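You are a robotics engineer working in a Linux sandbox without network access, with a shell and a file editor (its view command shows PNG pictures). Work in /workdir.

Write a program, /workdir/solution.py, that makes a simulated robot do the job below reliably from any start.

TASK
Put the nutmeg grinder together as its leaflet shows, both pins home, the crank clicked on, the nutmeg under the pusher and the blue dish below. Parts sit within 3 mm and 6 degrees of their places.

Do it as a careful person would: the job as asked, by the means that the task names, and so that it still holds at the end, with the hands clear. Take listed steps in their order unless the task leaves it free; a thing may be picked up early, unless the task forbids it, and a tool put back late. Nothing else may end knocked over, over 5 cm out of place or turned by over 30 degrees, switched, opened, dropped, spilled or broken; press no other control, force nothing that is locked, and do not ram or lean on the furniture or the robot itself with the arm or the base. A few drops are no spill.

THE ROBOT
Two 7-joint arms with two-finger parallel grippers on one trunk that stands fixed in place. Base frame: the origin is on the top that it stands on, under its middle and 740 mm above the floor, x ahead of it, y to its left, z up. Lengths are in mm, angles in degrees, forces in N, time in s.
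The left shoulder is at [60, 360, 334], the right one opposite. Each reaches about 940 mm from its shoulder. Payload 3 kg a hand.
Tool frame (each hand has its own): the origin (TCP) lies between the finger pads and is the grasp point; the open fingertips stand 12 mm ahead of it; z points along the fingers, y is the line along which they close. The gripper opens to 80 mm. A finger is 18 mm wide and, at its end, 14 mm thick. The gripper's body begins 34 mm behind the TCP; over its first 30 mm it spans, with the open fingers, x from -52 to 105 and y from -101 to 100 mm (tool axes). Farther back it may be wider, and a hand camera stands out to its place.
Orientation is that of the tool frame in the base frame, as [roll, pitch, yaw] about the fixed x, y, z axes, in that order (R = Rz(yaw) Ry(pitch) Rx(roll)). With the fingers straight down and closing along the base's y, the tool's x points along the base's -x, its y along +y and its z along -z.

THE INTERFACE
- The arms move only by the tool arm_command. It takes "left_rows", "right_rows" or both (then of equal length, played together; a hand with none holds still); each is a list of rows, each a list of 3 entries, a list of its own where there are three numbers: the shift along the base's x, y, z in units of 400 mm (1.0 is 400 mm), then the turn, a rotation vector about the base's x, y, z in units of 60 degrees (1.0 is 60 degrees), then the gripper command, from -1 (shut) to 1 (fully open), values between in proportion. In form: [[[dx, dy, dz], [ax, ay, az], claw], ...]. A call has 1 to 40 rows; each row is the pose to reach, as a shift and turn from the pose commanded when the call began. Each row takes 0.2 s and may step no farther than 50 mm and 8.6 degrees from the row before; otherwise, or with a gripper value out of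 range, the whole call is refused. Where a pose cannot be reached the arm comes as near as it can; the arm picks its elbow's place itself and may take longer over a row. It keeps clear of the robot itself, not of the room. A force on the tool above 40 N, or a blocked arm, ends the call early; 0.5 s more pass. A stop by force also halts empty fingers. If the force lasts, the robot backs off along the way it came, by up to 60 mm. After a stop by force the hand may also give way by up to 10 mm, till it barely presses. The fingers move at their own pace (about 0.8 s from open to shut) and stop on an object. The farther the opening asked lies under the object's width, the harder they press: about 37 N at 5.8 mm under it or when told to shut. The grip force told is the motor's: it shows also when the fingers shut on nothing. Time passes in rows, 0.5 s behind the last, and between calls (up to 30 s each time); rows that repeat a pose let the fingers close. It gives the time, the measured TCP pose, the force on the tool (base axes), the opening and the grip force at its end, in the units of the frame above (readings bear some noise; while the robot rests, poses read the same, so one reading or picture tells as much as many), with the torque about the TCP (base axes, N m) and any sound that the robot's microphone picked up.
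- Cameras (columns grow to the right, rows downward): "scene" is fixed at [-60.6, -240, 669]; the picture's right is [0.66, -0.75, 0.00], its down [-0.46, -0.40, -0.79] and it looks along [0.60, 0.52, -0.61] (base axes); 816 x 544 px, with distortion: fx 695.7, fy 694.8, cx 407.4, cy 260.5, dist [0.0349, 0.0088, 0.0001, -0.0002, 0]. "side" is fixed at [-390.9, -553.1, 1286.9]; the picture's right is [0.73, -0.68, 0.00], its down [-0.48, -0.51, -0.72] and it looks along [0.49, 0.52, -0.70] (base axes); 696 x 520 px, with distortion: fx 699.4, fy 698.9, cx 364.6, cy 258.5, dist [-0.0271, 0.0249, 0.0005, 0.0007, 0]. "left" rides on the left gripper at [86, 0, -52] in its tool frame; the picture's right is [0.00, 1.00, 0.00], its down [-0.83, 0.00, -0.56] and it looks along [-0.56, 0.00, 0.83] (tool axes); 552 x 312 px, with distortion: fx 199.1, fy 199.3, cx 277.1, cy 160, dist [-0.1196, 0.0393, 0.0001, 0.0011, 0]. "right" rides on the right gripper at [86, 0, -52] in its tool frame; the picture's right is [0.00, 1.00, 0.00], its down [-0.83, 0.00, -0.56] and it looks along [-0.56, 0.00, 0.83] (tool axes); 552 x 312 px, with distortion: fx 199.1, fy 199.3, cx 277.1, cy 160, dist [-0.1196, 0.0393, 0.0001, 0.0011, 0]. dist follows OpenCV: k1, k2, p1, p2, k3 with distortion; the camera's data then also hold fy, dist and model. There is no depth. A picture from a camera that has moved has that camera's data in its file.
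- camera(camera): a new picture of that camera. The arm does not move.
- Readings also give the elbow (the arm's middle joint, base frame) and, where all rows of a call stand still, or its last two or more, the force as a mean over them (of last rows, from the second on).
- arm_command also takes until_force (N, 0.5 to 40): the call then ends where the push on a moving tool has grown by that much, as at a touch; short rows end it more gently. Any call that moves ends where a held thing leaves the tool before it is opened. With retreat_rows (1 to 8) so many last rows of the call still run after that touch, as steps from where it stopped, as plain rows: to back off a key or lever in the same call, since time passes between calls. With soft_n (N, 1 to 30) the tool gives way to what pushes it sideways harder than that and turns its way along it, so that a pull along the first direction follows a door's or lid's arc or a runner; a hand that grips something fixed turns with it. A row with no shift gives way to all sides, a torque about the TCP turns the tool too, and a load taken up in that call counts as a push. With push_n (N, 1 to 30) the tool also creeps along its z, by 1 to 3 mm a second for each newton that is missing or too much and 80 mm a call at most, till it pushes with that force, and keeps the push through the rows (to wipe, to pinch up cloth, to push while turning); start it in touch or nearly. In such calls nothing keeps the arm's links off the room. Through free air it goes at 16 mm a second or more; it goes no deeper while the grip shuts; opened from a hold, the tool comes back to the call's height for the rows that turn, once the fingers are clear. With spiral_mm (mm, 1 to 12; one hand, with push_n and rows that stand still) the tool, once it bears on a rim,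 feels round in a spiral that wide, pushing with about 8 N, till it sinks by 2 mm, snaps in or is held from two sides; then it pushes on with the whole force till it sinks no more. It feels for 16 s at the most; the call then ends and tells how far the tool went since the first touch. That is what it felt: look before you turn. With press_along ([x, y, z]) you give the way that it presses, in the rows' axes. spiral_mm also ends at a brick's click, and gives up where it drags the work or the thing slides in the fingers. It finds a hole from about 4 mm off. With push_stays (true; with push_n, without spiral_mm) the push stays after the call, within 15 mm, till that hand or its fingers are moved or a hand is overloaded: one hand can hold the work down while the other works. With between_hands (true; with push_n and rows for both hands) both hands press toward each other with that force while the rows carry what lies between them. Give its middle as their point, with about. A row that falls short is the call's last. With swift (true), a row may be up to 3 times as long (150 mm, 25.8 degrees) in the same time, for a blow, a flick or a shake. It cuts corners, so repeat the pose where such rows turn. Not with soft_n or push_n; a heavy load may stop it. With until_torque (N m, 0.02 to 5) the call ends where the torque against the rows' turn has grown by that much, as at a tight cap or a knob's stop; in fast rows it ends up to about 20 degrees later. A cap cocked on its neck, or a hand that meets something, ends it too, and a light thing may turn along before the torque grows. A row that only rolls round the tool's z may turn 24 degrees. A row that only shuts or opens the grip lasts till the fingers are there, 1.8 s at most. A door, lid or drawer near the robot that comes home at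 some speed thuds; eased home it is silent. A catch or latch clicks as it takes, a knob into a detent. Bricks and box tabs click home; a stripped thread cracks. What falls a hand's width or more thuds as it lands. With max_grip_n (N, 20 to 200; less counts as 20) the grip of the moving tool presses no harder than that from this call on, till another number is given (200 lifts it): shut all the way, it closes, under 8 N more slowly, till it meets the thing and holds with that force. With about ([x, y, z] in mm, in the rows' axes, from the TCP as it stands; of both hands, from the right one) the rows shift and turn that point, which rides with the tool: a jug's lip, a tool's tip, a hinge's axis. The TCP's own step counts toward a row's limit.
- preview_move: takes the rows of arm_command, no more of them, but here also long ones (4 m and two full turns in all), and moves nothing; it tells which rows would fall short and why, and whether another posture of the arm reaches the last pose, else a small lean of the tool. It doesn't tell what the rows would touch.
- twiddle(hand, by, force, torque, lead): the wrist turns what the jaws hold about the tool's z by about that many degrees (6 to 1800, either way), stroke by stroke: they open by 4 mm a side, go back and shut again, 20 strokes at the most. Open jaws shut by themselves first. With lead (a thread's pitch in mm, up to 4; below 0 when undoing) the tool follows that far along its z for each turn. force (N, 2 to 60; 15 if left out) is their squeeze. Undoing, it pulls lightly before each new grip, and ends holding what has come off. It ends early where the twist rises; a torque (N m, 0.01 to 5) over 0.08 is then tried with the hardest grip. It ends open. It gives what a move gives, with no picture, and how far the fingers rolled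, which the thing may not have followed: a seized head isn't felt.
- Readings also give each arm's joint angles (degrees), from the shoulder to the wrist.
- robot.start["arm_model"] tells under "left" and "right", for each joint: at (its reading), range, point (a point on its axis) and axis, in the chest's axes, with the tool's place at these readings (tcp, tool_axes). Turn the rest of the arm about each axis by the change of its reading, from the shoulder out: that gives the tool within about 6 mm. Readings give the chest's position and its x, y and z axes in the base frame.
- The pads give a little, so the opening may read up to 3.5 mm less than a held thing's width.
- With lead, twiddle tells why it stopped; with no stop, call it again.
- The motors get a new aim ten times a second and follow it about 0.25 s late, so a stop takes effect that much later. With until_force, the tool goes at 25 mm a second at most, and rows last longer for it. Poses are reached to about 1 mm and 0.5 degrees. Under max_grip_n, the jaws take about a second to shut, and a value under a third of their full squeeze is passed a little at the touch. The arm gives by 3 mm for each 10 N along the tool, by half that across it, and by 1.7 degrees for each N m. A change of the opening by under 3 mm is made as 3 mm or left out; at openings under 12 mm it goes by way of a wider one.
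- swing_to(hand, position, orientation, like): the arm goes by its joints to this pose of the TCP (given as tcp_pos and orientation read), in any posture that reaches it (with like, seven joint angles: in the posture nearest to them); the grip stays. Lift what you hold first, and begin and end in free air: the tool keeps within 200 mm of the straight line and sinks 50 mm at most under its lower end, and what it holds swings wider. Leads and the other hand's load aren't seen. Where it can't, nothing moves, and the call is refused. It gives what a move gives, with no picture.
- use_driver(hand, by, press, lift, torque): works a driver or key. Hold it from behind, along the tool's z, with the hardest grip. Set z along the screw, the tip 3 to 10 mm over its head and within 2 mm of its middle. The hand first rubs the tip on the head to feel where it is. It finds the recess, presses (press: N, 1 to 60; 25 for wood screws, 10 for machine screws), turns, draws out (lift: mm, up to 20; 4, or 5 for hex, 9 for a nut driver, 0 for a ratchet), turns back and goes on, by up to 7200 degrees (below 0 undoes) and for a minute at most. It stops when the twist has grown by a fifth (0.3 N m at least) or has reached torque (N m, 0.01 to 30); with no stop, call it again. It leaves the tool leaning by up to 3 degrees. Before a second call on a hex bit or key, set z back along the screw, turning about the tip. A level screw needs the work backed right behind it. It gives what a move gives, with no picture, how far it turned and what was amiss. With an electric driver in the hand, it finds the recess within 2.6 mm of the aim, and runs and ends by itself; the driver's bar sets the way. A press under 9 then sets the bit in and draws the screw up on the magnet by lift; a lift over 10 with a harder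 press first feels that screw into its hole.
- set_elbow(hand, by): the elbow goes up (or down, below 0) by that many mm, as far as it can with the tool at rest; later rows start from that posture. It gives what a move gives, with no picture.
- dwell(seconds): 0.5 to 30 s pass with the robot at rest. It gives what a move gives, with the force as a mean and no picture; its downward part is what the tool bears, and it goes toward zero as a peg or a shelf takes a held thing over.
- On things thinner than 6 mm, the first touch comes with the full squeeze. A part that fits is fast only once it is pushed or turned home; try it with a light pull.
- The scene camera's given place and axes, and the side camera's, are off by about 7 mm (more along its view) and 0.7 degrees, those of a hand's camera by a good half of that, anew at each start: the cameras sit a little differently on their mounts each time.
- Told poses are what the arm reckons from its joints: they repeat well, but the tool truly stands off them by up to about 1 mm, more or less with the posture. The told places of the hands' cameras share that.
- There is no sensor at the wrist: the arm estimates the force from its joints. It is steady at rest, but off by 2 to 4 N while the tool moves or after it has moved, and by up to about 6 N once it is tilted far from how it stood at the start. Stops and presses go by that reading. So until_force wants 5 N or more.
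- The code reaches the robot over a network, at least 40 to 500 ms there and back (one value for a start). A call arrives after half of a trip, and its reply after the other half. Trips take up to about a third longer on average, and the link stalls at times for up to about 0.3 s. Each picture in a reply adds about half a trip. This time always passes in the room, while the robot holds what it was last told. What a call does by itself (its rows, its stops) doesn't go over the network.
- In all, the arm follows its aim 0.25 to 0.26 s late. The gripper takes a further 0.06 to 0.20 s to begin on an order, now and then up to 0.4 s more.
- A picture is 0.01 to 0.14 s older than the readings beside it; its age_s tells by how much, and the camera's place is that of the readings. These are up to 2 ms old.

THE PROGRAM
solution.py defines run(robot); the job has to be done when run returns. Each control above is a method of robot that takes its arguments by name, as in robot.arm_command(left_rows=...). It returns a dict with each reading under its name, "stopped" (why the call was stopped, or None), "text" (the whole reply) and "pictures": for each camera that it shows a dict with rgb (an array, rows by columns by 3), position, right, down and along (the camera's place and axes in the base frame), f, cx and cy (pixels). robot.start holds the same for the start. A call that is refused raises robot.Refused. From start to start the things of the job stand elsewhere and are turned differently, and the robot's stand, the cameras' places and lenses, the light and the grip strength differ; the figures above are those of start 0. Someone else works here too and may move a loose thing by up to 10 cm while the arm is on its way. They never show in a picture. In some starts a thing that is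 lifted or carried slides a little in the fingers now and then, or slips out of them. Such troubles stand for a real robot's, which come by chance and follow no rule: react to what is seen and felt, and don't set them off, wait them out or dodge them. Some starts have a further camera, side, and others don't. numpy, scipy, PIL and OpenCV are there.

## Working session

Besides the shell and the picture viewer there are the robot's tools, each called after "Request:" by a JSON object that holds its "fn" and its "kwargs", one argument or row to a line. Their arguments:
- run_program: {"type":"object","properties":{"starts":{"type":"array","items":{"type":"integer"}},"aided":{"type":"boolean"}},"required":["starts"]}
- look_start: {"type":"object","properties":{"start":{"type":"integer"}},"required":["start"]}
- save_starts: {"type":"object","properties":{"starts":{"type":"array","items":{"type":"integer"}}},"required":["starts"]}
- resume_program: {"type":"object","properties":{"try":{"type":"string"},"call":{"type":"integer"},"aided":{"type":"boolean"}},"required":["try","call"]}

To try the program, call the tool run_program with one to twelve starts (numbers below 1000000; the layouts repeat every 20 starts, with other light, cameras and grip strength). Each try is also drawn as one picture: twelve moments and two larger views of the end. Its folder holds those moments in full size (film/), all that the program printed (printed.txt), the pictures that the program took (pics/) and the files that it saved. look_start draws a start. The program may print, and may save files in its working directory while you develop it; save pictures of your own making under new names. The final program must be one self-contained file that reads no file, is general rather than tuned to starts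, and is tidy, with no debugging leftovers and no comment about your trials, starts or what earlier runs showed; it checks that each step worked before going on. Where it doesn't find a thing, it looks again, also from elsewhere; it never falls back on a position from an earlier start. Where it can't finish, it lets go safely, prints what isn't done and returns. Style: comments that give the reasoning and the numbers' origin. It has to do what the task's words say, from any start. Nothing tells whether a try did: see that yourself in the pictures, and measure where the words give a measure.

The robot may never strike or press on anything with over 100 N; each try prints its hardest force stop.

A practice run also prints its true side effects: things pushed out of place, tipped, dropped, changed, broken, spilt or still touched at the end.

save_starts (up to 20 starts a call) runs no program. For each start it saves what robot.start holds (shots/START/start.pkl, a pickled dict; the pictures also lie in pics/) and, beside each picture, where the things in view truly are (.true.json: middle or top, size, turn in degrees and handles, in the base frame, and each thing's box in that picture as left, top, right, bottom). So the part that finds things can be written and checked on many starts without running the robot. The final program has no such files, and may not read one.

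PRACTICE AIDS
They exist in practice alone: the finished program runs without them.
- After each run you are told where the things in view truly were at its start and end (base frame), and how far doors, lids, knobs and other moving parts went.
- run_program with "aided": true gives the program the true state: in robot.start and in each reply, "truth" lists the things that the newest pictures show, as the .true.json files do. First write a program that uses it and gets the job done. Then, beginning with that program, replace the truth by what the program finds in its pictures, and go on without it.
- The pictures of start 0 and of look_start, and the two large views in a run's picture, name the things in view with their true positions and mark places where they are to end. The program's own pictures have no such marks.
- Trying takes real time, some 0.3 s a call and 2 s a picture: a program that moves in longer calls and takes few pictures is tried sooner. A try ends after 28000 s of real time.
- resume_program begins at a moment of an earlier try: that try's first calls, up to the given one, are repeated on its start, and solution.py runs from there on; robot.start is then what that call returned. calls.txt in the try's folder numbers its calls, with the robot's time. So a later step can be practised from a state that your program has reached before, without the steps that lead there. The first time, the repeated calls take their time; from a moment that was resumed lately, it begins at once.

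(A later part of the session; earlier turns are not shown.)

```bash
cd /workdir && cat src/h_plan.py
```

```text
# ---------------------------------------------------------------------------
# Planning: which hand takes a part how, and where the base has to stand for that
# ---------------------------------------------------------------------------

# The leaflet's steps 2 to 11: the part, what takes it, its pose on that, the way in, how deep it goes in,
# and how far short of home the hand may let go of it (a drum that sticks out farther tips in the housing's
# mouth). The pins come from the base's label side (-y).
Seat = namedtuple("Seat", "taker pose way depth shorts")
SEATS = {
    "column": Seat("base", TR(SOCKET_X, 0, 16), -UP, 23, (0,)),
    "pin1": Seat("base", TR(SOCKET_X, -22, 29) @ RX(-90), EYE4[1, :3], 49, (0, 8, 16)),
    "housing": Seat("column", TR(0, 0, 56.5), -UP, 23.5, (0,)),
    "pin2": Seat("housing", TR(0, -22, 10.5) @ RX(-90), EYE4[1, :3], 49, (0, 8, 16)),
    "drum": Seat("housing", TR(41, 0, AXLE_Z) @ RZ(180) @ RY(90), -EYE4[0, :3], 72, (19,)),
    "crank": Seat("housing", TR(-51.8, 0, AXLE_Z) @ RZ(90) @ RX(90), EYE4[0, :3], 17, (0,)),
    "chute": Seat("housing", TR(0, 0, 81), -UP, 12, (0,)),
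    "nutmeg": Seat("chute", TR(0, 0, -7.5), -UP, 50, (48,)),
    "pusher": Seat("chute", TR(0, 0, 14.5), -UP, 27.5, (10,)),
    "dish": Seat("base", TR(RECESS_X, 0, 12), -UP, 4, (0,)),
}
HANGING = TR(-51.8, 0, AXLE_Z) @ RY(90)     # the crank on the housing once it is let go
PUSHED = ("pin1", "pin2", "drum")           # these go the last of their way before the fingertips
BALL = TR(55.5, 0, -14)                     # the ball on the crank


def lean(heading, tilt):
    """The tool pointing down, turned about the upright, its fingers tilted toward its camera's side."""
    return RZ(heading) @ RY(tilt) @ DOWN


def grasps(frame, headings, width, best, ahead=0.0, most=65, cost=0):
    """Tool poses round a point of a part, which lies `ahead` of the TCP; the width there; what each costs."""
    return [(frame @ lean(heading, tilt) @ TR(0, 0, -ahead), width, cost + abs(tilt - best) / 15)
            for heading in headings for tilt in range(-most, most + 1, 5)]


# The points are high enough for the fingertips (12 to 15 mm under the TCP) to clear what is below.
SQUARE, ROUND = range(0, 360, 90), range(0, 360, 30)
GRASPS = {
    # Closing along the base, the pads bear its weight's lever; across it, it would swing between them.
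    "base": grasps(TR(SOCKET_X, 0, 32), (90, 270), 43.7, 0, most=20),
    "column": grasps(TR(0, 0, 70), SQUARE, 30, 10),
    "pin": grasps(RX(90) @ TR(0, -17.5, 8), (270,), 18, 35) + grasps(RX(90) @ TR(0, -17.5, 8), (90,), 18, -60),
    # The housing is taken by its collar or by its ends; where room is short, by one side of its ends.
    "housing": (grasps(TR(0, 0, 86), (0, 180), 45.2, 10) + grasps(TR(-2, 0, 79), (90, 270), 54, 10)
                + [grasp for y in (19, -19) for grasp in grasps(TR(-2, y, 71), (90, 270), 54, 0, most=15, cost=5)]),
    "drum": grasps(RY(-90) @ TR(17, 0, 1), (180,), 45.4, 35) + grasps(RY(-90) @ TR(17, 0, 1), (0,), 45.4, -20),
    # The crank is taken by its ball, with one finger's side against its arm (15.2 mm wide). Without that
    # backing it would turn in the fingers, and sit askew, when it is pressed on.
    "crank": [(RX(-90 * up) @ TR(55.5, up * (9.3 / np.cos(a) + 7.6 * np.tan(abs(a))), 0) @ lean(heading, np.degrees(a))
               @ TR(0, 0, -3.5), 27.6, abs(a * up * (180 - heading) / 90 - 0.2) * 4)
              for up in (1, -1) for heading in (90, 270) for a in np.radians(range(-42, 43, 6))],
    "chute": grasps(TR(0, 0, 32), SQUARE, 36, 5),
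    "nutmeg": grasps(TR(0, 0, 11), ROUND, 22, 0, 6, 30),
    # Held by its round knob, the pusher may turn in the fingers, so its square body is preferred.
    "pusher": grasps(TR(0, 0, 33), SQUARE, 27.5, 5) + grasps(TR(0, 0, 50), ROUND, 23, 5, 4, 50, cost=4),
    "dish": grasps(TR(0, 0, 23.4), ROUND, 56, -20, 7, 40),
}
GRASPS = {name: sorted((grasp for grasp in table if distance(placed(grasp[0][None], HAND), SHAPES[name].solids, table=False) > 0),
                       key=lambda grasp: grasp[2]) for name, table in GRASPS.items()}
# Turns that leave a part as it was.
ALIKE = {
    "column": [RZ(a) @ end for a in (0, 180) for end in (EYE4, TR(0, 0, 80) @ RX(180))],
    "chute": [RZ(a) @ end for a in SQUARE for end in (EYE4, TR(0, 0, 41.7) @ RX(180))],
    "pin": [RZ(a) for a in SQUARE], "pusher": [RZ(a) for a in SQUARE],
    "drum": [RZ(a) for a in ROUND], "nutmeg": [RZ(a) for a in ROUND], "dish": [RZ(a) for a in ROUND],
}

GOOD = 8.0                  # mm of air, or degrees of joint room, beyond which more is no use
GAPE, SLACKEN = 20.0, 10.0  # how much wider than a part the fingers stand to take it, and to let it go
BACK, LIFT = 40.0, 20.0     # mm of straight way before a grasp, and of straight lift after it

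# Where a part is to be let go, the way in, the length of that way, and what this choice costs.
Goal = namedtuple("Goal", "pose way length cost seat short")
# `lying` is the part's pose as the grasp counts it.
Plan = namedtuple("Plan", "name worth margin arm grasp width lying goal")


def kind(name):
    return name.rstrip("12")


def goals_for(name, places):
    seat = SEATS[name]
    way = places[seat.taker][:3, :3] @ seat.way
    # The crank goes on with its arm to either side, level or aslant; let go, it swings down.
    turns = [(side + a, abs(a) / 30) for a in (0, 20, -20, 40, -40, 60, -60) for side in (0, 180)] if name == "crank" else [(0, 0)]
    return [Goal(shifted(places[seat.taker] @ seat.pose @ RZ(a), -way * short), way, seat.depth - short,
                 cost + (short - seat.shorts[0]) / 4, seat.pose @ RZ(a), short) for a, cost in turns for short in seat.shorts]


def goal_on_table(T):
    return Goal(T, -UP, 0.0, 0.0, None, 0)


def entry(goal):
    """The shift from a goal to where the free move ends and the way in begins."""
    return -goal.way * (goal.length + 12) + UP * 5 * (goal.way[2] < -0.5)


def margins(arm, stages, width, solids, swivel=0):
    """For each of many choices, the least margin over a move. Each stage is a stack of poses, and is joined
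    to the first by a straight line."""
    least = np.where(stages[0][:, 2, 2] < -0.2, GOOD, -99.0)       # no hand gets under a part on a table
    for T in arm.barred:
        for poses in stages:
            alike = np.einsum("nij,ij->n", poses[:, :3, :3], T[:3, :3]) > 1 + 2 * np.cos(np.radians(7))
            least[alike & (np.linalg.norm(poses[:, :3, 3] - T[:3, 3], axis=1) < 15)] = -99
    postures = np.zeros((len(stages), len(least), 7))
    for q, poses in zip(postures, stages):
        k = np.nonzero(least > 0)[0]
        q[k], room = arm.chain.solve(poses[k], swivel)
        # On a straight line, the arm cannot change over to another posture.
        steady = np.abs(q[k] - postures[0, k]).max(1, initial=0) < 40
        least[k] = np.minimum(least[k], np.where(steady, room - JOINT_ROOM + arm.daring, -99))
    # Fingers have to come close to things, so a millimetre there counts as four.
    for q in postures:
        k = np.nonzero(least > 0)[0]
        least[k] = np.minimum(least[k], arm.clearance(q[k], width, solids, far=GOOD, fingers=4) + arm.daring)
    for poses in stages[1:] if len(least) else ():
        for part in np.linspace(0, 1, int(gap(stages[0][0], poses[0])[0] / 12) + 2)[1:-1]:
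            k = np.nonzero(least > 0)[0]
            tool = stages[0][k] + part * (poses[k] - stages[0][k])
            least[k] = np.minimum(least[k], arm.hand_clearance(tool, width, solids, far=GOOD, fingers=4) + arm.daring)
    return least


def plan_takes(arm, T, width, solids):
    """For a stack of grasps, the margin, and the elbow's swivel that gives it; an odd posture counts a quarter."""
    stages = [T, T @ TR(0, 0, -BACK), TR(0, 0, LIFT) @ T]
    rated = np.array([margins(arm, stages, min(width + GAPE, 80), solids, swivel) / (4 if swivel else 1) for swivel in arm.swivels])
    return rated.max(0), np.array(arm.swivels)[rated.argmax(0)]


def plan_move(arm, name, places, goals, enough=np.inf):
    """The best way for one hand to bring a part to one of the goals, or None. Cheap grasps are tried first.
    A part that has no place counts as lying wherever that suits the grasp."""
    table = GRASPS[kind(name)]
    alike = places[name] @ np.array(ALIKE.get(kind(name), [EYE4])) if name in places else LYING[name][0][0][None]
    solids, best, known = solids_of(places, but=[name]) + arm.other.as_solids(arm.other.parked), None, {}
    for first in range(0, len(table), 24):
        G, widths, costs = (np.array(column) for column in zip(*table[first:first + 24]))
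        if best and (best.worth >= GOOD - costs[0] or best.margin >= enough):
            break
        for width in set(widths):
            for goal in goals:
                k = np.nonzero((widths == width) & (GOOD - costs - goal.cost > (best.worth if best else -99)))[0]
                T = goal.pose @ G[k]
                put = margins(arm, [T, pose(entry(goal)) @ T, T @ TR(0, 0, -BACK)], width + SLACKEN, solids)
                k, put = k[put > 0], put[put > 0]
                if not len(k):
                    continue
                T = (alike[:, None] @ G[k]).reshape(-1, 4, 4)
                # Symmetry brings the same tool pose up again and again, so each is rated once.
                keys = [S.round(2).tobytes() for S in T + 1000]
                new = list({key: i for i, key in enumerate(keys) if key not in known}.values())
                if new:
                    N = T[new]
                    rated = plan_takes(arm, N, width, solids)[0] if name in places else distance(placed(N, HAND), [], GOOD)
                    known.update(zip([keys[i] for i in new], rated))
                margin = np.minimum(np.reshape([known[key] for key in keys], (len(alike), -1)), put)
                # A part is best taken with the fingers closing level, and not far from upright.
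                aslant = (10 * np.abs(T[:, 2, 1]) + (1 + T[:, 2, 2])).reshape(margin.shape)
                worth = np.where(margin > 0, margin - costs[k] - goal.cost - aslant, -99)
                i, j = np.unravel_index(worth.argmax(), worth.shape)
                if worth[i, j] > (best.worth if best else -99):
                    best = Plan(name, worth[i, j], margin[i, j], arm, G[k[j]], width, alike[i], goal)
    return best


Push = namedtuple("Push", "worth margin arm pose opening")


def ranked(arm, poses, costs, margin, opening):
    return [Push(margin[k] - costs[k], margin[k], arm, poses[k], opening) for k in np.argsort(costs - margin) if margin[k] > 0]


def plan_pushes(arm, name, places, short):
    """All ways for a hand to push a pin or the drum home with the fingertips' leading edge, best first. A pin
    is pushed with shut fingers, 2 mm over its axis; on the drum's rim (radius 20 to 25 mm) they stand 30 mm
    apart, and the hand may roll about the drum."""
    seat, opening = SEATS[name], 30 if name == "drum" else 0
    frame = (places[seat.taker] @ pose(seat.pose[:3, 3]) @ RZ(np.degrees(np.arctan2(seat.way[1], seat.way[0])))
             @ (EYE4 if name == "drum" else TR(-22, 0, 2)))
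    choices = [(frame @ RX(roll) @ lean(heading, side * tilt) @ TR(-9 * side, 0, -12), abs(roll) / 60 + abs(tilt - 40) / 20)
               for roll in (range(-90, 91, 15) if name == "drum" else (0,))
               for heading, side in ((180, 1), (0, -1)) for tilt in range(8, 76, 6)]
    T, costs = (np.array(column) for column in zip(*choices))
    solids = solids_of(places, but=[name]) + arm.other.as_solids(arm.other.parked)
    return ranked(arm, T, costs, margins(arm, [T, pose(-frame[:3, 0] * (short + 25)) @ T], opening, solids), opening)


def plan_turns(arm, places, spin):
    """All ways for a hand to take the drum's rim (50.5 mm across) and turn it by the motion `spin`, best first."""
    middle = places["housing"] @ TR(43, 0, AXLE_Z)
    choices = [(middle @ RX(roll) @ lean(heading, side * tilt), abs(roll) / 60 + abs(tilt - 35) / 20)
               for roll in range(-60, 61, 10) for heading, side in ((0, 1), (180, -1)) for tilt in range(15, 66, 5)]
    T, costs = (np.array(column) for column in zip(*choices))
    solids = solids_of(places, but=["drum"]) + arm.other.as_solids(arm.other.parked)
    stages = [S @ back for S in (T, spin @ T) for back in (EYE4, TR(0, 0, -BACK))]
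    return ranked(arm, T, costs, margins(arm, stages, 50.5 + GAPE, solids), 50.5 + GAPE)


def best_of(plans):
    return max(filter(None, plans), key=lambda plan: plan.worth, default=None)


def backstop(arm, T, pushes):
    """Of the pushes on the drum, the best beside the arm that holds the crank at the tool pose T."""
    helper, q = arm.other, arm.chain.solve([T, T @ TR(0, 0, -BACK)])[0]
    postures = helper.chain.solve([push.pose for push in pushes])[0]
    air = helper.clearance(postures, 30, arm.as_solids(q[0]), far=GOOD) + arm.daring
    return best_of(push._replace(worth=push.worth - max(push.margin - a, 0), margin=min(push.margin, a))
                   for push, a in zip(pushes, air) if a > 0)


def built_up_to(name, places):
    """The places as they will be when it is this part's turn."""
    places = dict(places)
    for earlier, seat in list(SEATS.items())[:list(SEATS).index(name)]:
        places[earlier] = places[seat.taker] @ (HANGING if earlier == "crank" else seat.pose)
    return places


def with_push(plan, push):
    """A plan is only as good as the push that goes with it."""
    lost = push and max(plan.margin - push.margin, 0)
    return push and plan._replace(worth=plan.worth - lost, margin=plan.margin - lost)


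def plan_step(arms, name, places, enough=np.inf):
    """The best plan for one of the leaflet's steps, or None. The first arm, which stands in front of the
    work, is preferred."""
    best, goals = None, goals_for(name, places)
    for arm, cost in zip(arms, (0, 3)):
        pushes = plan_pushes(arm.other, "drum", places, 0) if name == "crank" else None
        for some in [goals] if pushes is None else [[goal] for goal in goals if pushes]:
            if best and (best.worth >= GOOD - cost - some[0].cost or best.margin >= enough):
                break
            plan = plan_move(arm, name, places, some, enough)
            if plan and pushes:
                plan = with_push(plan, backstop(arm, plan.goal.pose @ plan.grasp, pushes))
            best = best_of([best, plan and plan._replace(worth=plan.worth - cost)])
    if best and name in PUSHED:
        return with_push(best, best_of(push for arm in arms for push in plan_pushes(arm, name, places, best.goal.short + 2)))
    return best


LOOSE = ("column", "housing", "crank", "chute", "nutmeg", "pusher", "dish")     # these may be set aside
HARDEST_FIRST = ("pin1", "pin2", "dish", "crank", "drum", "housing", "column", "chute", "pusher", "nutmeg")
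UNDOABLE, ONE_MOVE = 50.0, 4.0      # what it costs if a step can't be done, and to move a part once more


def without(places, names):
    return {name: T for name, T in places.items() if name not in names}


def has_air(name, poses, places):
    """Whether a part would have 10 mm of air all round at each pose."""
    balls = placed(np.reshape(poses, (-1, 4, 4)), load_balls(name, EYE4))
    return distance(balls, solids_of(places, but=[name]), 11, table=False) > 10


def table_spots(name, places, yaws, step):
    """Poses of a part that are surely on the table: within the outline of the things that stand on it."""
    feet = np.vstack([apply(T, SHAPES[n].tri.reshape(-1, 3)) for n, T in places.items()])
    table = cv2.convexHull(feet[feet[:, 2] < 12, :2].astype(np.float32))
    lying = LYING[name][-1 if kind(name) == "pin" else 0][0]
    x, y = np.round(places[name][:2, 3])
    return np.array([TR(x + i, y + j, 0) @ RZ(yaw) @ lying
                     for i in range(-20 * step, 20 * step, step) for j in range(-20 * step, 20 * step, step)
                     if cv2.pointPolygonTest(table, (x + i, y + j), True) > (50 if name == "base" else 15) for yaw in yaws])


def lack(arms, names, places, floor=UNDOABLE, undoable=UNDOABLE):
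    """What these steps lack of a fair margin, summed up. The sum ends once it has passed `floor`."""
    total = 0.0
    for name in sorted(names, key=HARDEST_FIRST.index):
        if total >= floor:
            break
        plan = plan_step(arms, name, built_up_to(name, places), enough=3)
        # The dish goes in close under the housing wherever the base stands.
        total += max((1 if name == "dish" else 3) - plan.margin, 0) if plan else undoable
    return total


def plan_shift(arms, name, T, places):
    """How a part is moved to a place on the table, or None."""
    plans = (plan_move(arm, name, places, [goal_on_table(T)], enough=3) for arm in arms)
    return next(filter(None, plans), None) if has_air(name, T, places)[0] else None


def plan_site(arms, places):
    """Where the base should stand, or None if it may stay. Drum and crank come from its two ends and the pins
    from its front, so the leaflet is best behind it. Loose parts can be cleared away, at a cost."""
    base, front, bare = places["base"], yaw_of(places["leaflet"]), without(places, LOOSE)
    sites = table_spots("base", places, front + np.arange(-45, 46, 15), 20)
    sites = sites[has_air("base", sites, bare)]
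    costs = (ONE_MOVE * (1 + sum(~has_air("base", sites, {name: places[name]}) for name in LOOSE))
             + [gap(T, base)[0] / 100 + abs(wrap(yaw_of(T) - front)) / 30 for T in sites])
    best, least = None, UNDOABLE
    for tries, (cost, T) in enumerate([(0.0, base)] + sorted(zip(costs, sites), key=lambda site: site[0])):
        if cost >= least - 1 or (tries > 60 and least < UNDOABLE):
            break
        cost += lack(arms, SEATS, {**bare, "base": T}, least - cost)
        if cost < least and (T is base or plan_shift(arms, "base", T, bare)):
            covered = [name for name in LOOSE if not has_air("base", T, {name: places[name]})[0]]
            cost += lack(arms, SEATS, {**without(places, covered), "base": T}, least - cost, ONE_MOVE)
            if cost < least:
                best, least = None if T is base else T, cost
    return best


def blockers(doable, places, loose):
    """The fewest loose parts that must go elsewhere for something to become doable; None if that won't do."""
    gone = list(loose)
    if not doable(without(places, gone)):
        return None
    for name in loose:
        if doable(without(places, set(gone) - {name})):
            gone.remove(name)
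    return gone


def plan_aside(arms, doable, places, steps, site):
    """A move of a loose part that brings something nearer to being doable, and spoils none of the steps that
    are left, for which the base will stand on `site`; or None."""
    loose = [name for name in steps if name in LOOSE]
    gone = blockers(doable, places, loose) or []
    for name in gone:
        def can_be_taken(places):
            table, solids = GRASPS[name], solids_of(places, but=[name])
            return any(plan_takes(arm, places[name] @ alike @ [G for G, w, _ in table if w == width], width, solids)[0].max() > 0
                       for arm in arms for alike in ALIKE.get(name, [EYE4]) for width in {grasp[1] for grasp in table})

        def can_follow(step, T):
            later = {**without(places, gone), name: T, "base": site}
            return lack(arms, [step], without(later, [name] if T is None else [])) < UNDOABLE

        if not can_be_taken(places):
            plan = plan_aside(arms, can_be_taken, places, [step for step in steps if step != name], site)
            if plan:
                return plan
            continue
        spots = table_spots(name, places, range(0, LYING[name][0][1], 45), 30)
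        spots = spots[has_air(name, spots, places) & has_air(name, spots, {"base": site})]
        # The left hand is most at ease some 450 mm from its shoulder, and the tower needs 150 mm round it. A
        # little chance keeps the tries from crowding on one place.
        costs = (np.abs(np.linalg.norm(spots[:, :2, 3] - arms[0].chain.shoulder[:2], axis=1) - 450) / 3
                 + np.maximum(150 - np.linalg.norm(spots[:, :3, 3] - apply(site, [SOCKET_X, 0, 0]), axis=1), 0)
                 + 60 * np.random.default_rng(0).random(len(spots)))
        kept = [step for step in steps if step == name or can_follow(step, None)]
        for T in spots[np.argsort(costs)[:250]]:
            plan = can_follow(name, T) and plan_shift(arms, name, T, places)
            if plan and doable({**without(places, gone), name: T}) and all(can_follow(step, T) for step in kept):
                return plan
    return None


# The hand camera in the tool frame, as the robot's description gives it.
CAMERA = TR(86, 0, -52) @ RY(-34) @ RZ(90)


def plan_views(arm, places, point, heading, slope, reach):
    """The best tool poses from which the camera sees a point, from about `reach` mm away, looking along `heading`
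    and `slope` degrees downward. The point lies above the picture's middle, clear of the fingers."""
    choices = [(pose(point) @ RZ(heading + turned) @ RY(90 + min(slope + steeper, 90)) @ RZ(roll - 90)
                @ TR(0, 0, -reach - farther) @ RX(-10) @ inv(CAMERA),
                abs(turned) / 12 + steeper / 8 + farther / 25 + abs(roll) / 200)
               for turned in (0, -20, 20, -45, 45) for steeper in (0, 12, 25) for farther in (0, 40, 90)
               for roll in range(-180, 180, 45)]
    T, costs = (np.array(column) for column in zip(*choices))
    q, room = arm.chain.solve(T)
    k = np.nonzero(room > JOINT_ROOM + 3)[0]
    solids = solids_of(places, but=[arm.load]) + arm.other.as_solids()
    air = arm.clearance(q[k], 80, solids, arm.load_balls(), 25)
    k, air = k[air > 10], air[air > 10]
    return T[k[np.argsort(costs[k] - air / 5)[:3]]]
```

```bash
cd /workdir && sed -n 1,330p src/i_job.py
```

```text
# ---------------------------------------------------------------------------
# The job
# ---------------------------------------------------------------------------

# The table lies in front of the left arm. From 350 mm up, these six camera places (x, y, the hand's
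# heading) show all of it twice or more; the differing headings bring out how the camera sits on its hand.
SURVEY = ((250, 170, -20), (440, 150, -90), (620, 170, -170), (620, 350, -180), (440, 350, -110), (260, 360, 0))
TABLE = ((100, -30), (800, 700))
PARKING = {"left": TR(600, 400, 640) @ RY(-40) @ lean(90, 0), "right": TR(460, -260, 320) @ DOWN}
TRIES = 8
# Only where nothing else helps may plans use up nearly half of the hand's 4 mm of air, and then also turn the
# elbow aside. Close to its own foot, the arm gains reach so, above all with its forearm rolled over.
RESORTS = ((0.0, (0,)), (1.8, (0,)), (1.8, (0, 10, -10, 15, -15, 20, -20, 60)))
# Headings (from the base's x) along which a part shows well, and how deep it sits.
SIGHTS = {"pin1": (135, 45, 160), "pin2": (135, 45, 160), "drum": (110, 140, 80), "crank": (30, 60, 0), "dish": (130, 90, 170)}
NEAR = 2.0      # mm before a hole's mouth at which a part is lined up
# Where the mouth is tried if a part lands on its rim; the fits leave about half a mm a side.
PECKS = [(0, 0)] + [(r * np.cos(a), r * np.sin(a)) for r, first in ((0.9, 0), (1.7, 0.5))
                    for a in first + np.pi / 3 * np.array([0, 3, 1, 4, 2, 5])]


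class Job:
    def __init__(self, robot):
        self.robot, self.reply = robot, robot.start
        self.places = {}            # the pose of each thing, as last seen
        self.built = ["base"]       # the parts that are on the grinder
        self.lost = set()           # things that are no longer where they were last seen
        self.faint = set()          # things that were missed in a picture though they had not moved
        self.tries = 0              # how often the present step has failed
        self.arms = self.left, self.right = [Arm(self, hand, PARKING[hand]) for hand in ("left", "right")]
        self.left.other, self.right.other = self.right, self.left

    def call(self, control, **arguments):
        reply = getattr(self.robot, control)(**arguments)
        if "left_tcp_pos" in reply:     # a picture comes without readings
            self.reply = reply
        dbg_call(self, control, arguments, reply)
        return reply

    # Looking ---------------------------------------------------------------

    def survey(self, aside=0):
        """Pictures of the whole table; `aside` gives other places to look from."""
        views = []
        for x, y, heading in SURVEY:
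            T = lean(heading + 20 * aside, 34)
            T[:3, 3] = np.array([x + 40 * aside, y - 30 * abs(aside), 350]) - (T @ CAMERA)[:3, 3]
            views += self.left.look_from([shifted(T, UP * higher) for higher in (0, 50, 100)])
        return views

    def look_at(self, arm, point, heading, slope, reach):
        arm.other.park()
        return arm.look_from(plan_views(arm, self.places, point, heading, slope, reach))

    def calibrate(self, views, reaches):
        """Fits all known things and the cameras' mounts to each other."""
        bodies = {name: resting(name, T, 3, 3) for name, T in self.places.items() if name != "leaflet"}
        for mount in {view.mount for view in views}:
            mount.forget()
        fit(list(bodies.values()), views, reaches, learn=True)
        self.places.update({name: body.T for name, body in bodies.items()})
        dbg("cal", [a.mount.fix.round(2) for a in self.arms], {n: round(float(b.score), 2) for n, b in bodies.items()})

    def find_everything(self):
        self.places, self.lost, views = {}, set(), []
        for arm in self.arms:
            arm.mount = Mount()
        for aside in (0, 1, -1):
            views += self.survey(aside)
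            # Things of a clear colour are found though the camera is unsure; they tell how it sits.
            for names, slack in ((("base", "dish", "chute"), 3.5), (LYING, 1.5)):
                slices = Slices(views, *TABLE, slack)
                for name in names:
                    T = self.places[name] if name in self.places else find(name, slices, self.places, aside != 0)
                    if T is not None:
                        self.places[name] = T
                if self.places:
                    self.calibrate(views, (6, 3))
            missing = [name for name in LYING if name not in self.places]
            if not missing:
                break
        else:
            raise Trouble("not found: " + ", ".join(missing))
        self.places["rest"] = rest_under(self.places)
        self.calibrate(views, (3,))
        # Close, slanting pictures tell a camera's shift from its turn; the right camera is measured here too.
        base = self.places["base"][:3, 3] + UP * 20
        for heading in (60, 170):
            views += self.look_at(self.left, base, heading, 55, 170)
        self.calibrate(views, (3,))
        for point, heading, slope, reach in ((base - [0, 90, 0], 0, 90, 300), (base, 40, 55, 190), (base, 130, 60, 190)):
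            views += self.look_at(self.right, point, heading, slope, reach)
            self.calibrate(views, (12, 6, 3) if reach == 300 else (6, 3))
        # Pictures from before and after a thing was moved don't belong in one fit.
        for view in views:
            self.watch(view)
        if "base" in self.lost:
            raise Trouble("the base has moved between the pictures")

    def watch(self, view):
        """Notes the things on the table that should show in a picture, but don't."""
        for name in {"base", *self.steps_left()} - {self.left.load, self.right.load} - self.faint:
            _, uv, across = view.outline(SHAPES[name], self.places[name], others(self.places, name))
            if len(uv) > {"nutmeg": 15, "base": 120}.get(name, 50) and view.match(uv, across, 3, 1.5)[1].mean() < ABSENT:
                self.lost.add(name)
                dbg("MISSED", name, len(uv), view.match(uv, across, 3, 1.5)[1].mean().round(2))

    def look_round(self, aside=0):
        """Looks whether all things are where they were, and searches for those that are not."""
        views = self.survey(aside)
        for name in {"base", *self.steps_left()} - {self.left.load, self.right.load}:
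            body = self.grinder(3) if name == "base" else resting(name, self.places[name], 3, 4)
            fit([body], views, (3,), others(self.places, *(self.built if name == "base" else [name])))
            dbg("  still", name, round(body.score, 2), body.points)
            if body.score < LIKELY:
                self.lost.add(name)
                continue
            if name in self.lost:
                self.lost.remove(name)
                self.faint.add(name)
            self.relocate(name, body.T)
        for more in ([], [aside + 1], [aside - 1]):
            if self.lost:
                views += [view for aside in more for view in self.survey(aside)]
                self.search(views)
        if self.lost:
            raise Trouble("not found: " + ", ".join(sorted(self.lost)))

    def search(self, views):
        slices = Slices(views, *TABLE, 1.5)
        for name in sorted(self.lost):
            T = find(name, slices, without(self.places, [*self.lost, *(self.built if name == "base" else [])]), anyhow=True)
            dbg("refound", name, T is not None and fmt(T), "was", fmt(self.places[name]))
            if T is not None:
                self.relocate(name, T)
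                self.lost.remove(name)

    def relocate(self, name, T):
        """Notes a part's new pose; what is built on it goes along."""
        move, moved = T @ inv(self.places[name]), [name]
        for other in self.built[1:]:
            if SEATS[other].taker in moved:
                moved.append(other)
        self.places.update({part: move @ self.places[part] for part in moved})

    def grinder(self, mm):
        base = self.places["base"]
        return Body([(name, inv(base) @ self.places[name]) for name in self.built], base, (mm, mm, 0, 0, 0, 0.75 * mm))

    def see_grinder(self, views):
        """Corrects the place of the grinder as a whole, if enough of it shows."""
        body = self.grinder(2)
        fit([body], views, (4, 2), others(self.places, *self.built))
        dbg("  grinder", body.move.round(1), round(body.score, 2), body.points)
        if body.points > 120:
            if body.score < ABSENT:
                self.lost.add("base")
                raise Trouble("the grinder is not where it was")
            self.relocate("base", body.T)
        dbg_seen(self, 'base')

    def see_part(self, name, views, mm, degrees, along=0.0):
        """Corrects the pose of a part on the grinder, where the joints' play lets it lean. `along` is how far
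        it may be from there on the way in. Tells how well it was seen."""
        T, way, screens = self.places[name], self.way_in(name), others(self.places, name)
        axes = inv(T) @ pose(apply(T, SHAPES[name].tri.mean((0, 1))), self.places["base"][:3, :3])
        sigma = np.maximum([mm, mm, 0.4], np.abs(way @ (T @ axes)[:3, :3]) * along)
        starts = [T] + [shifted(self.seat(name), -way * short) for short in range(0, 29, 4) if name in PUSHED]
        bodies = [Body([(name, EYE4)], S, (*sigma, degrees, degrees, degrees), axes) for S in starts]
        if name == "crank":     # friction stops its swing up to some 15 degrees from plumb
            bodies = [Body([(name, EYE4)], T @ RZ(a), (mm, mm, along, degrees, degrees, 6)) for a in (0, 7, -7, 14, -14, 21, -21)]
        for body in bodies:
            fit([body], views, (2 * max(mm, along) + 1, 2), screens)
        # Where the pictures leave it open, the part is taken to be where the hand has left it.
        body = max(bodies, key=lambda body: body.score + 0.07 * (body is bodies[0] and name in PUSHED))
        dbg("  part", name, body.move.round(1), round(body.score, 2), body.points, round(painted(name, body.T, views, screens), 2))
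        if body.points < (12 if name == "nutmeg" else 35):
            return 0.0
        # Edges between faces of one strong colour hardly show from close by, but the colour does. The drum's
        # holes offer edges for any outline, so in the chute only the nutmeg's colour counts.
        score = max(body.score * (name != "nutmeg"), SURE * painted(name, body.T, views, screens) * (len(views) > 1))
        if score > ABSENT:
            self.relocate(name, body.T)
        dbg_seen(self, name)
        return score

    def way_in(self, name):
        return self.places[SEATS[name].taker][:3, :3] @ SEATS[name].way

    def see_load(self, arm, view):
        """Corrects how the part lies in the fingers, and notes whether it has slid there.

        The hand's own camera hardly tells how far away the part is, so the fit keeps close to the pose in
        which it was taken. A slide shows in that its edges leave the pixels where they last were; the
        changing background alone spoils up to a third of them."""
        arm.check_load()
        if arm.marks and len(arm.marks[0]) > 10:
            offset, weight = view.match(*arm.marks, 0, 0.7)
            stayed = ((np.abs(offset) < 0.6) & (weight > 0.15)).mean()
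            arm.slid = bool(arm.slid or stayed < 0.5)
            dbg("  stayed", round(stayed, 2), len(offset), "SLID" * int(stayed < 0.5))
        screens = others(self.places, arm.load)
        body = Body([(arm.load, EYE4)], arm.taken, (0.5, 0.3, 0.5, 0.5, 0.4, 0.5), inv(arm.taken), held=True)
        fit([body], [view], (4, 2), screens)
        dbg("  load", arm.load, body.move.round(1), round(body.score, 2), body.points, arm.width)
        arm.grip = body.T
        self.places[arm.load] = arm.T @ arm.grip
        _, uv, across = view.outline(SHAPES[arm.load], self.places[arm.load], screens, True)
        offset, weight = view.match(uv, across, 3, 1.5) if len(uv) else (np.zeros(0),) * 2
        arm.marks = (uv + offset[:, None] * across)[weight > 0.3], across[weight > 0.3]
        dbg_held(arm)

    # Handling --------------------------------------------------------------

    def take(self, plan):
        name, arm = plan.name, plan.arm
        dbg("take", name, arm.hand, round(plan.margin, 1), plan.goal.short, fmt(plan.lying @ plan.grasp), "->", fmt(plan.goal.pose @ plan.grasp))
        arm.other.park()
        T = plan.lying @ plan.grasp
        swivel = plan_takes(arm, T[None], plan.width, solids_of(self.places, but=[name]))[1][0]
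        arm.travel(T @ TR(0, 0, -BACK), min(plan.width + GAPE, 80), swivel)
        view = arm.look()
        self.watch(view)
        body = resting(name, plan.lying, 3, 4)
        fit([body], [view], (14, 5, 2), others(self.places, name))
        dbg("  before", body.move.round(1), round(body.score, 2), body.points)
        if body.score < ABSENT or gap(body.T, plan.lying)[0] > 6:
            self.lost.add(name)
        if self.lost:
            raise Trouble("not where it was: " + ", ".join(sorted(self.lost)))
        self.places[name] = arm.source = body.T
        T = body.T @ plan.grasp
        # The fingers come down 3 mm beside the crank's arm, and only then move up to it.
        above = shifted(T, -3 * body.T[:3, 2] * (name == "crank")) @ TR(0, 0, -BACK)
        arm.settle(above)
        if not arm.reach_in(T):
            arm.move(above, 10)
            raise Trouble(f"the fingers met something on their way to the {name}")
        arm.fingers(0)
        dbg("  grip", arm.width, arm.force().round(1), arm.read("joint angles"))
        if not -5 < arm.width - plan.width < 3:
            arm.fingers(min(plan.width + GAPE, 80))
            arm.move(above, 10)
            raise Trouble(f"the fingers did not get the {name}")
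        arm.load, arm.held_width, arm.marks, arm.slid = name, arm.width, None, False
        arm.grip = arm.taken = inv(arm.T) @ body.T
        self.see_load(arm, arm.look())
        # A part that sits askew on the grinder has to come out of its seat first.
        seated = name in SEATS and name not in PUSHED and gap(body.T, self.seat(name))[0] < 20
        arm.move(shifted(arm.T, UP * (LIFT + SEATS[name].depth if seated else LIFT)), 5)
        self.see_load(arm, arm.look())

    def let_go(self, arm):
        self.places[arm.load] = arm.T @ arm.grip
        arm.load = None
        arm.fingers(arm.held_width + SLACKEN)
        arm.move(arm.T @ TR(0, 0, -BACK), 8)

    def set_down(self, arm, T):
        """Puts the part in the hand on the table at T."""
        name = arm.load
        arm.come_over(shifted(T @ inv(arm.grip), UP * 17))
        height = (arm.T @ arm.grip - T)[2, 3]
        # The base weighs 16 N, and the table should have taken most of that before the fingers open.
        arm.push(-UP, height + (10 if name == "base" else 4), 14 if name == "base" else 6)
        dbg("  down", fmt(arm.T @ arm.grip), arm.force().round(1))
        self.let_go(arm)
        body, view = resting(name, T, 3, 4), arm.look()
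        fit([body], [view], (10, 4, 2), others(self.places, name))
        dbg("  stands", body.move.round(1), round(body.score, 2))
        self.places[name] = body.T
        self.watch(view)
        if body.score < ABSENT:
            self.lost.add(name)
            raise Trouble(f"the {name} is not where it was set down")

    def shift(self, plan):
        self.take(plan)
        self.set_down(plan.arm, plan.goal.pose)

    def line_up(self, plan, before):
        """Holds the part `before` mm short of where it is to be let go, by a picture that shows both it and
        what takes it, so that the errors of arm and camera drop out. Gives the tool's pose at that goal."""
        name, arm, taker = plan.name, plan.arm, SEATS[plan.name].taker
        for _ in range(3):
            view = arm.look()
            self.see_load(arm, view)
            # After a slide its pose is known to some mm only, so it is better taken anew.
            if arm.slid and name != "nutmeg" and self.tries < TRIES / 2:
                raise Trouble(f"the {name} has slid in the fingers")
            self.see_grinder([view])
            self.watch(view)
            if taker != "base":
                self.see_part(taker, [view], 0.8, 0.7)
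            way = self.way_in(name)
            T = shifted(self.places[taker] @ plan.goal.seat @ inv(arm.grip), -way * plan.goal.short)
            off = gap(arm.T @ arm.grip, shifted(T, -way * before) @ arm.grip)
            if not arm.can_be_at(T, load=False):
                raise Trouble(f"the hand has no room to bring the {name} in")
            arm.settle(shifted(T, -way * before))
            if off[0] < 2 and off[1] < 1.5:
                break
        return T

    def insert(self, plan):
        """Brings the part in the hand into its seat, as far as the plan says."""
        name, arm, goal = plan.name, plan.arm, plan.goal
        arm.come_over(shifted(goal.pose @ inv(arm.grip), entry(goal)))
        self.line_up(plan, goal.length + 8)
        if name == "crank":
            self.back_up(plan)
        T = self.line_up(plan, goal.length + NEAR + 1)
        way = self.way_in(name)
        sides = unit(np.cross(way, [0.3, 0.3, 1] if abs(way[2]) < 0.5 else self.places["base"][:3, 1]))
        sides = np.array([sides, np.cross(way, sides)])

        def left_to_go():
            return (T[:3, 3] - arm.T[:3, 3]) @ way

        # Parts that stand in their seats are pressed on it. Where one only has to be far enough in, a
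        # push must stay under the 9 N that tip the grinder.
        beyond = 0 if goal.short or name == "crank" else 9
        start, landed = goal.length + NEAR, 0.0
        for k, peck in enumerate(PECKS):
            if not (name in ("chute", "pusher") and landed > goal.length - 3 and self.corner_first(arm, shifted(T, -way * landed), k)):
                arm.settle(shifted(T, peck @ sides - way * start))
            touched = arm.push(way, left_to_go() + beyond, 8 if way[2] < -0.5 else 6)
            landed = left_to_go()
```

```bash
cd /workdir && sed -n 330,660p src/i_job.py
```

```text
            landed = left_to_go()
            dbg("  peck", k, touched, round(left_to_go(), 1), (sides @ (arm.T[:3, 3] - T[:3, 3])).round(1), arm.force().round(1))
            if landed < -6:
                raise Trouble(f"the {name} met no seat")
            if landed < (4.5 if name == "crank" else np.clip(goal.length / 4, 2.5, 5)):
                return
            start = landed + 3 if landed > goal.length - 3 else min(landed + 3, goal.length + NEAR)
            arm.rows([shifted(arm.T, -way * (start - landed))] * 2)
            if k % 4 == 0 and start > goal.length - 3:
                T = self.line_up(plan, start)
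        raise Trouble(f"the {name} does not go in")

    def corner_first(self, arm, T, k):
        """Starts a square part that lands on its seat's rim with the tool at T; tells whether there was room to.

        These parts have no chamfer and half a mm of play. Tilted by 7 degrees, the k-th corner dips 2.2 mm into
        the mouth while the others are still above the rim. Moved outward, it finds the two walls, and the tower
        yields to it. Set upright there, the part has all the play on its far sides."""
        corner = T @ arm.grip @ RZ(45 + 90 * k) @ TR(np.hypot(*SHAPES[arm.load].solids[0][1][:2]), 0, 0)
        poses = [corner @ TR(out, 0, up) @ RY(tilt) @ inv(corner) @ T
                 for out, up, tilt in ((-2.2, 2.5, 7), (-2.2, -2.2, 7), (2, -2.2, 7), (2, -2.2, 0), (1, -4, 0), (0, -5, 0))]
        if not arm.can_be_at(poses[0], load=False):
            return False
        arm.move(poses[0], 2)
        arm.settle(poses[0])
        arm.rows([S for A, B in zip(poses, poses[1:]) for S in line(A, B, 1, 1) + [B]], until_force=8)
        dbg("  corner", self.reply["stopped"], untwist(inv(corner) @ arm.T @ inv(T) @ corner).round(1))
        return True

    def choose(self, planner):
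        """The best of the hand poses that a planner gives for either arm, or None."""
        for resort in [0] * 6 + [1] * 6:
            self.dare(resort)
            push = best_of(push._replace(worth=push.worth - cost) for arm, cost in zip(self.arms, (0, 4)) for push in planner(arm))
            if push and push.arm.reaches(push.pose):
                return push
        return None

    def push_home(self, name):
        """Pushes a pin or the drum the last of its way with the fingertips; gives the arm that did it."""
        way = self.way_in(name)
        short = max((self.seat(name) - self.places[name])[:3, 3] @ way, 0) + 2
        push = self.choose(lambda arm: plan_pushes(arm, name, self.places, short))
        if not push:
            raise Trouble(f"no hand has room to push the {name} home")
        arm, T = push.arm, push.pose
        arm.travel(shifted(T, -way * (short + 25)), push.opening)
        arm.move(shifted(T, -way * (short + 6)), 5)
        arm.settle(shifted(T, -way * (short + 6)))
        # The tower gives way by up to 12 mm before it pushes back, so the push goes on past the seat, in
        # steps with the force read at rest.
        free = None
        for _ in range(int(short + 18)):
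            self.call("arm_command", **arm.step(way))
            free = arm.force() @ way if free is None else free
            dbg("  push", round((arm.T[:3, 3] - T[:3, 3]) @ way, 1), round(free - arm.force() @ way, 1))
            if free - arm.force() @ way > 6:
                break
        left = (T[:3, 3] - arm.T[:3, 3]) @ way
        dbg("  pushed", arm.hand, round(-left, 1), round(free - arm.force() @ way, 1), "from", round(short, 1))
        self.call("arm_command", **arm.step(-way * 4))
        arm.move(shifted(T, -way * (short + 25)), 4)
        self.places[name] = shifted(self.seat(name), -way * max(left - 1, 0))
        return arm

    def back_up(self, plan):
        """Sets the other hand's fingertips 2 mm before the drum's rim, since the crank would push it out."""
        helper, way = plan.arm.other, self.way_in("drum")
        self.dare(1)
        pushes = plan_pushes(helper, "drum", without(self.places, ["crank"]), 0)
        push = pushes and backstop(plan.arm, plan.goal.pose @ inv(plan.arm.grip), pushes)
        if not push:
            raise Trouble("no hand has room to hold the drum in")
        helper.travel(shifted(push.pose, -way * 25), push.opening)
        helper.move(shifted(push.pose, -way * 2), 4)
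        helper.settle(shifted(push.pose, -way * 2))

    def click(self, arm):
        """Both hands close in till the crank snaps on, which takes 10 to 18 N."""
        helper, way = arm.other, self.way_in("crank")
        free, clicked, pressed = arm.force() @ way, False, 0
        for _ in range(16):
            reply = self.call("arm_command", **arm.step(way), **helper.step(-way))
            clicked, pressed = "snap" in reply["text"] or "click" in reply["text"], free - arm.force() @ way
            dbg("  click", clicked, round(pressed, 1), round(helper.force() @ way, 1), fmt(inv(self.places["housing"]) @ arm.T @ arm.grip))
            if clicked or pressed > 27 or reply["stopped"]:
                break
        # The arms give by up to 3 mm for 10 N; that is taken back before anything lets go.
        ease = 0.2 * max(pressed, 0) + 0.5
        self.call("arm_command", **arm.step(-way * ease), **helper.step(way * ease))
        helper.move(shifted(helper.T, way * 25), 4)
        helper.park()
        if not clicked:
            raise Trouble("the crank did not click")

    # Steps -----------------------------------------------------------------

    def seat(self, name):
        return self.places[SEATS[name].taker] @ (HANGING if name == "crank" else SEATS[name].pose)

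    def misfit(self, name):
        """How far a part is from its seat: mm along the way in and across it, and degrees other than about a
        round part's axis."""
        seat, T = self.seat(name), self.places[name]
        slant = np.degrees(np.arccos(np.clip(seat[:3, 2] @ T[:3, 2], -1, 1)))
        middle, way = SHAPES[name].tri.mean((0, 1)) * (name != "crank"), self.way_in(name)
        off = apply(seat, middle) - apply(T, middle)
        return off @ way, np.linalg.norm(np.cross(off, way)), slant if name in (*PUSHED, "dish", "nutmeg") else gap(seat, T)[1]

    def steps_left(self):
        return [name for name in SEATS if name not in self.built]

    def dare(self, resort):
        for arm in self.arms:
            arm.daring, arm.swivels = RESORTS[resort]

    def plan(self, planner, site):
        """What a planner gives for the present places, once the robot has confirmed its reach. If it gives
        nothing, loose parts are set aside, with the base's `site` kept free."""
        for resort in range(len(RESORTS)):
            self.dare(resort)
            for _ in range(14):
                if self.lost:
                    self.look_round()
                plan = planner(self.places)
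                if plan is None:
                    aside = plan_aside(self.arms, planner, self.places, self.steps_left(), site)
                    if aside is None:
                        break
                    if self.confirmed(aside):
                        self.shift(aside)
                elif plan is True or self.confirmed(plan):
                    return plan
        raise Trouble("the hands have no room for it")

    def confirmed(self, plan):
        return all(plan.arm.reaches(T @ plan.grasp) for T in (plan.lying, plan.goal.pose))

    def make_room(self):
        """Turns the base to face the hands, and moves parts that could not be reached when their turn comes."""
        self.dare(0)
        site = plan_site(self.arms, self.places)
        if site is not None:
            self.shift(self.plan(lambda places: plan_shift(self.arms, "base", site, places), site))
        for name in SEATS:
            self.plan(lambda places: True if lack(self.arms, [name], places) < UNDOABLE else None, self.places["base"])

    def bring(self, name):
        """Takes a part to its seat, or as near to it as the fingers can go, and lets go of it."""
        plan = self.plan(lambda places: plan_step(self.arms, name, places), self.places["base"])
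        arm, way = plan.arm, self.way_in(name)
        self.take(plan)
        try:
            self.insert(plan)
            if name == "crank":
                self.click(arm)
        except Trouble:
            out = plan.goal.length + 12 - (plan.goal.pose - arm.T @ arm.grip)[:3, 3] @ way
            if arm.load and out > 0 and gap(arm.T @ arm.grip, plan.goal.pose)[0] < plan.goal.length + 30:
                arm.move(shifted(arm.T, -way * out), 4)
            raise
        self.let_go(arm)
        self.built.append(name)
        self.places[name] = shifted(self.seat(name), -way * plan.goal.short * (way[2] > -0.5))
        return arm

    def straighten_crank(self):
        """Friction stops the crank's swing up to 18 degrees from plumb. The drum, whose rim is easier to get at,
        turns it the rest of the way."""
        for _ in range(3):
            axle = self.places["housing"] @ TR(0, 0, AXLE_Z)
            _, y, z = (inv(axle) @ self.places["crank"] @ BALL)[:3, 3]
            angle = np.degrees(np.arctan2(y, -z))
            spin = axle @ RX(-angle) @ inv(axle)
            push = abs(angle) > 2.5 and self.choose(lambda arm: plan_turns(arm, self.places, spin))
            dbg("  plumb", round(angle, 1), push and (push.arm.hand, round(push.margin, 1), fmt(push.pose)))
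            if not push:
                return
            arm = push.arm
            arm.travel(push.pose @ TR(0, 0, -BACK), push.opening)
            arm.settle(push.pose @ TR(0, 0, -BACK))
            if arm.reach_in(push.pose):
                arm.fingers(0)
                dbg("  rim", arm.width, arm.force().round(1))
                arm.rows(line(arm.T, spin @ arm.T, angle=2) + [spin @ arm.T])
                arm.fingers(push.opening)
                self.places["crank"] = self.seat("crank")
            arm.move(arm.T @ TR(0, 0, -BACK), 8)
            self.inspect("crank", arm)

    def see_tower(self, views, name):
        self.see_grinder(views)
        for part in ("column", "housing"):
            if part in self.built and part != name:
                self.see_part(part, views, 1.5, 1.2)
        return self.see_part(name, views, 1.2, 1.5, 2.5)

    def is_home(self, name):
        """Sideways, the seat leaves a part no more than its play, and the nutmeg may roll to the chute's wall; so
        what counts is how deep it sits. The dish alone lies loose. The crank is free to turn."""
        short, aside, degrees = self.misfit(name)
        return (abs(short) < 2.2 and aside < (2.6 if name == "dish" else 5) and degrees < (25 if name == "crank" else 4.5)
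                or name == "nutmeg")

    def inspect(self, name, arm, home=True):
        """Sees how a part sits on the grinder: from where the hand is, and while in doubt from more sides."""
        views, expected = [arm.look()], self.places[name]
        middle = apply(expected, SHAPES[name].tri.mean((0, 1)))
        for heading in [*SIGHTS.get(name, (90, 150, 30)), None]:
            self.relocate(name, expected)
            score = self.see_tower(views, name)
            dbg("  seen", name, round(score, 2), np.round(self.misfit(name), 1), self.reply["time"])
            if heading is None or (score > LIKELY and (self.is_home(name) or not home or len(views) > 1)):
                break
            views += self.look_at(self.left, middle, yaw_of(self.places["base"]) + heading, 85 if name == "nutmeg" else 35, 150)
        for view in views:
            self.watch(view)
        if score < ABSENT:
            self.built.remove(name)
            self.lost.add(name)
            raise Trouble(f"the {name} is not seen on the grinder")

    def do_step(self, name):
        pushed = name in PUSHED
        self.inspect(name, self.left if name in self.built else self.bring(name), home=not pushed)
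        for _ in range(3 * pushed):
            self.inspect(name, self.push_home(name))
            if self.is_home(name):
                break
        if name == "crank":
            self.straighten_crank()
        dbg("done", name, np.round(self.misfit(name), 1), self.reply["time"])
        if not self.is_home(name):
            if not pushed and name != "crank":
                self.built.remove(name)
            raise Trouble("it sits {:.1f} mm short, {:.1f} mm aside and {:.1f} degrees askew".format(*self.misfit(name)))

    def put_back(self, arm):
        """Sets down what a hand holds: where it came from, or else on the nearest free spot."""
        name, rest = arm.load, without(self.places, [arm.load])
        spots = table_spots(name, {**rest, name: arm.source}, yaw_of(arm.T @ arm.grip) + np.arange(0, 360, 45), 30)
        spots = sorted(spots[has_air(name, spots, rest)], key=lambda T: sum(gap(T, arm.source)))
        if distance(placed(arm.source[None], load_balls(name, EYE4)), solids_of(rest, but=["rest"]), table=False)[0] > 0:
            spots.insert(0, arm.source)
        for T in spots[:200]:
            if arm.can_be_at(T @ inv(arm.grip), load=False) and arm.can_be_at(shifted(T, UP * 17) @ inv(arm.grip), load=False):
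                return self.set_down(arm, T)
        raise Trouble(f"there is no place to set the {name} down")

    def recover(self):
        """Empties the hands and looks at all things anew. If something has moved, that must be found before
        anything is set down, unless the load is the base, which would fill the picture."""
        for arm in self.arms:
            if arm.load:
                if self.lost and arm.load != "base":
                    self.look_round()
                self.put_back(arm)
        self.look_round((self.tries - 1) % 2)

    def attempt(self, what, step, *arguments):
        """Does a step. If it fails, all is looked at anew, the hands are emptied, and it is tried again."""
        for self.tries in range(TRIES):
            try:
                if self.tries and step != self.find_everything:
                    self.recover()
                return step(*arguments)
            except (Trouble, self.robot.Refused) as trouble:
                print(f"{what}: {trouble}")
                dbg("TROUBLE", what, trouble, self.calls)
        raise Trouble(f"{what} failed {TRIES} times")

    def review(self):
        """Later steps may have disturbed earlier ones, so the finished grinder is looked at from three sides. Gives the
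        parts in doubt. Column and housing are right if their pins are home, and the pusher hides the nutmeg."""
        middle, front = apply(self.places["housing"], [0, 0, 30]), yaw_of(self.places["base"])
        views = [view for heading in (140, 90, 50) for view in self.look_at(self.left, middle, front + heading, 30, 190)]
        doubts = []
        for name in ("pin1", "pin2", "drum", "crank", "chute", "pusher", "dish"):
            score = self.see_tower(views, name)
            dbg("  review", name, round(score, 2), np.round(self.misfit(name), 1))
            if score < ABSENT or not self.is_home(name) or self.misfit(name)[2] > 4.5:
                doubts.append(name)
        return doubts

    def work(self):
        # The left hand may start over the leaflet, so it first draws back toward the table's front.
        self.right.park()
        self.left.move(shifted(self.left.T, [0, -60, max(0, 310 - self.left.T[2, 3])]))
        self.attempt("looking", self.find_everything)
        dbg_truth(self)
        self.attempt("making room", self.make_room)
        for name in SEATS:
            self.attempt(name, self.do_step, name)
        for name in self.attempt("last look", self.review):
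            self.attempt(name, self.do_step, name)

    def clear_hands(self):
        """Leaves both hands empty and away from the work, whatever has gone before."""
        def lower(arm):
            arm.push(-UP, arm.T[2, 3], 8)
            self.let_go(arm)

        for arm in self.arms:
            for step in (self.put_back, self.put_back, lower):
                if arm.load:
                    with suppress(Trouble, self.robot.Refused):
                        step(arm)
        for arm in self.arms * 2:
            with suppress(Trouble, self.robot.Refused):
                arm.park()


def run(robot):
    job = Job(robot)
    try:
        job.work()
    except (Trouble, robot.Refused) as trouble:
        print(f"Not finished: {trouble}. Still to be put in: {', '.join(job.steps_left()) or 'nothing'}.")
    job.clear_hands()
    dbg_end(job)
```

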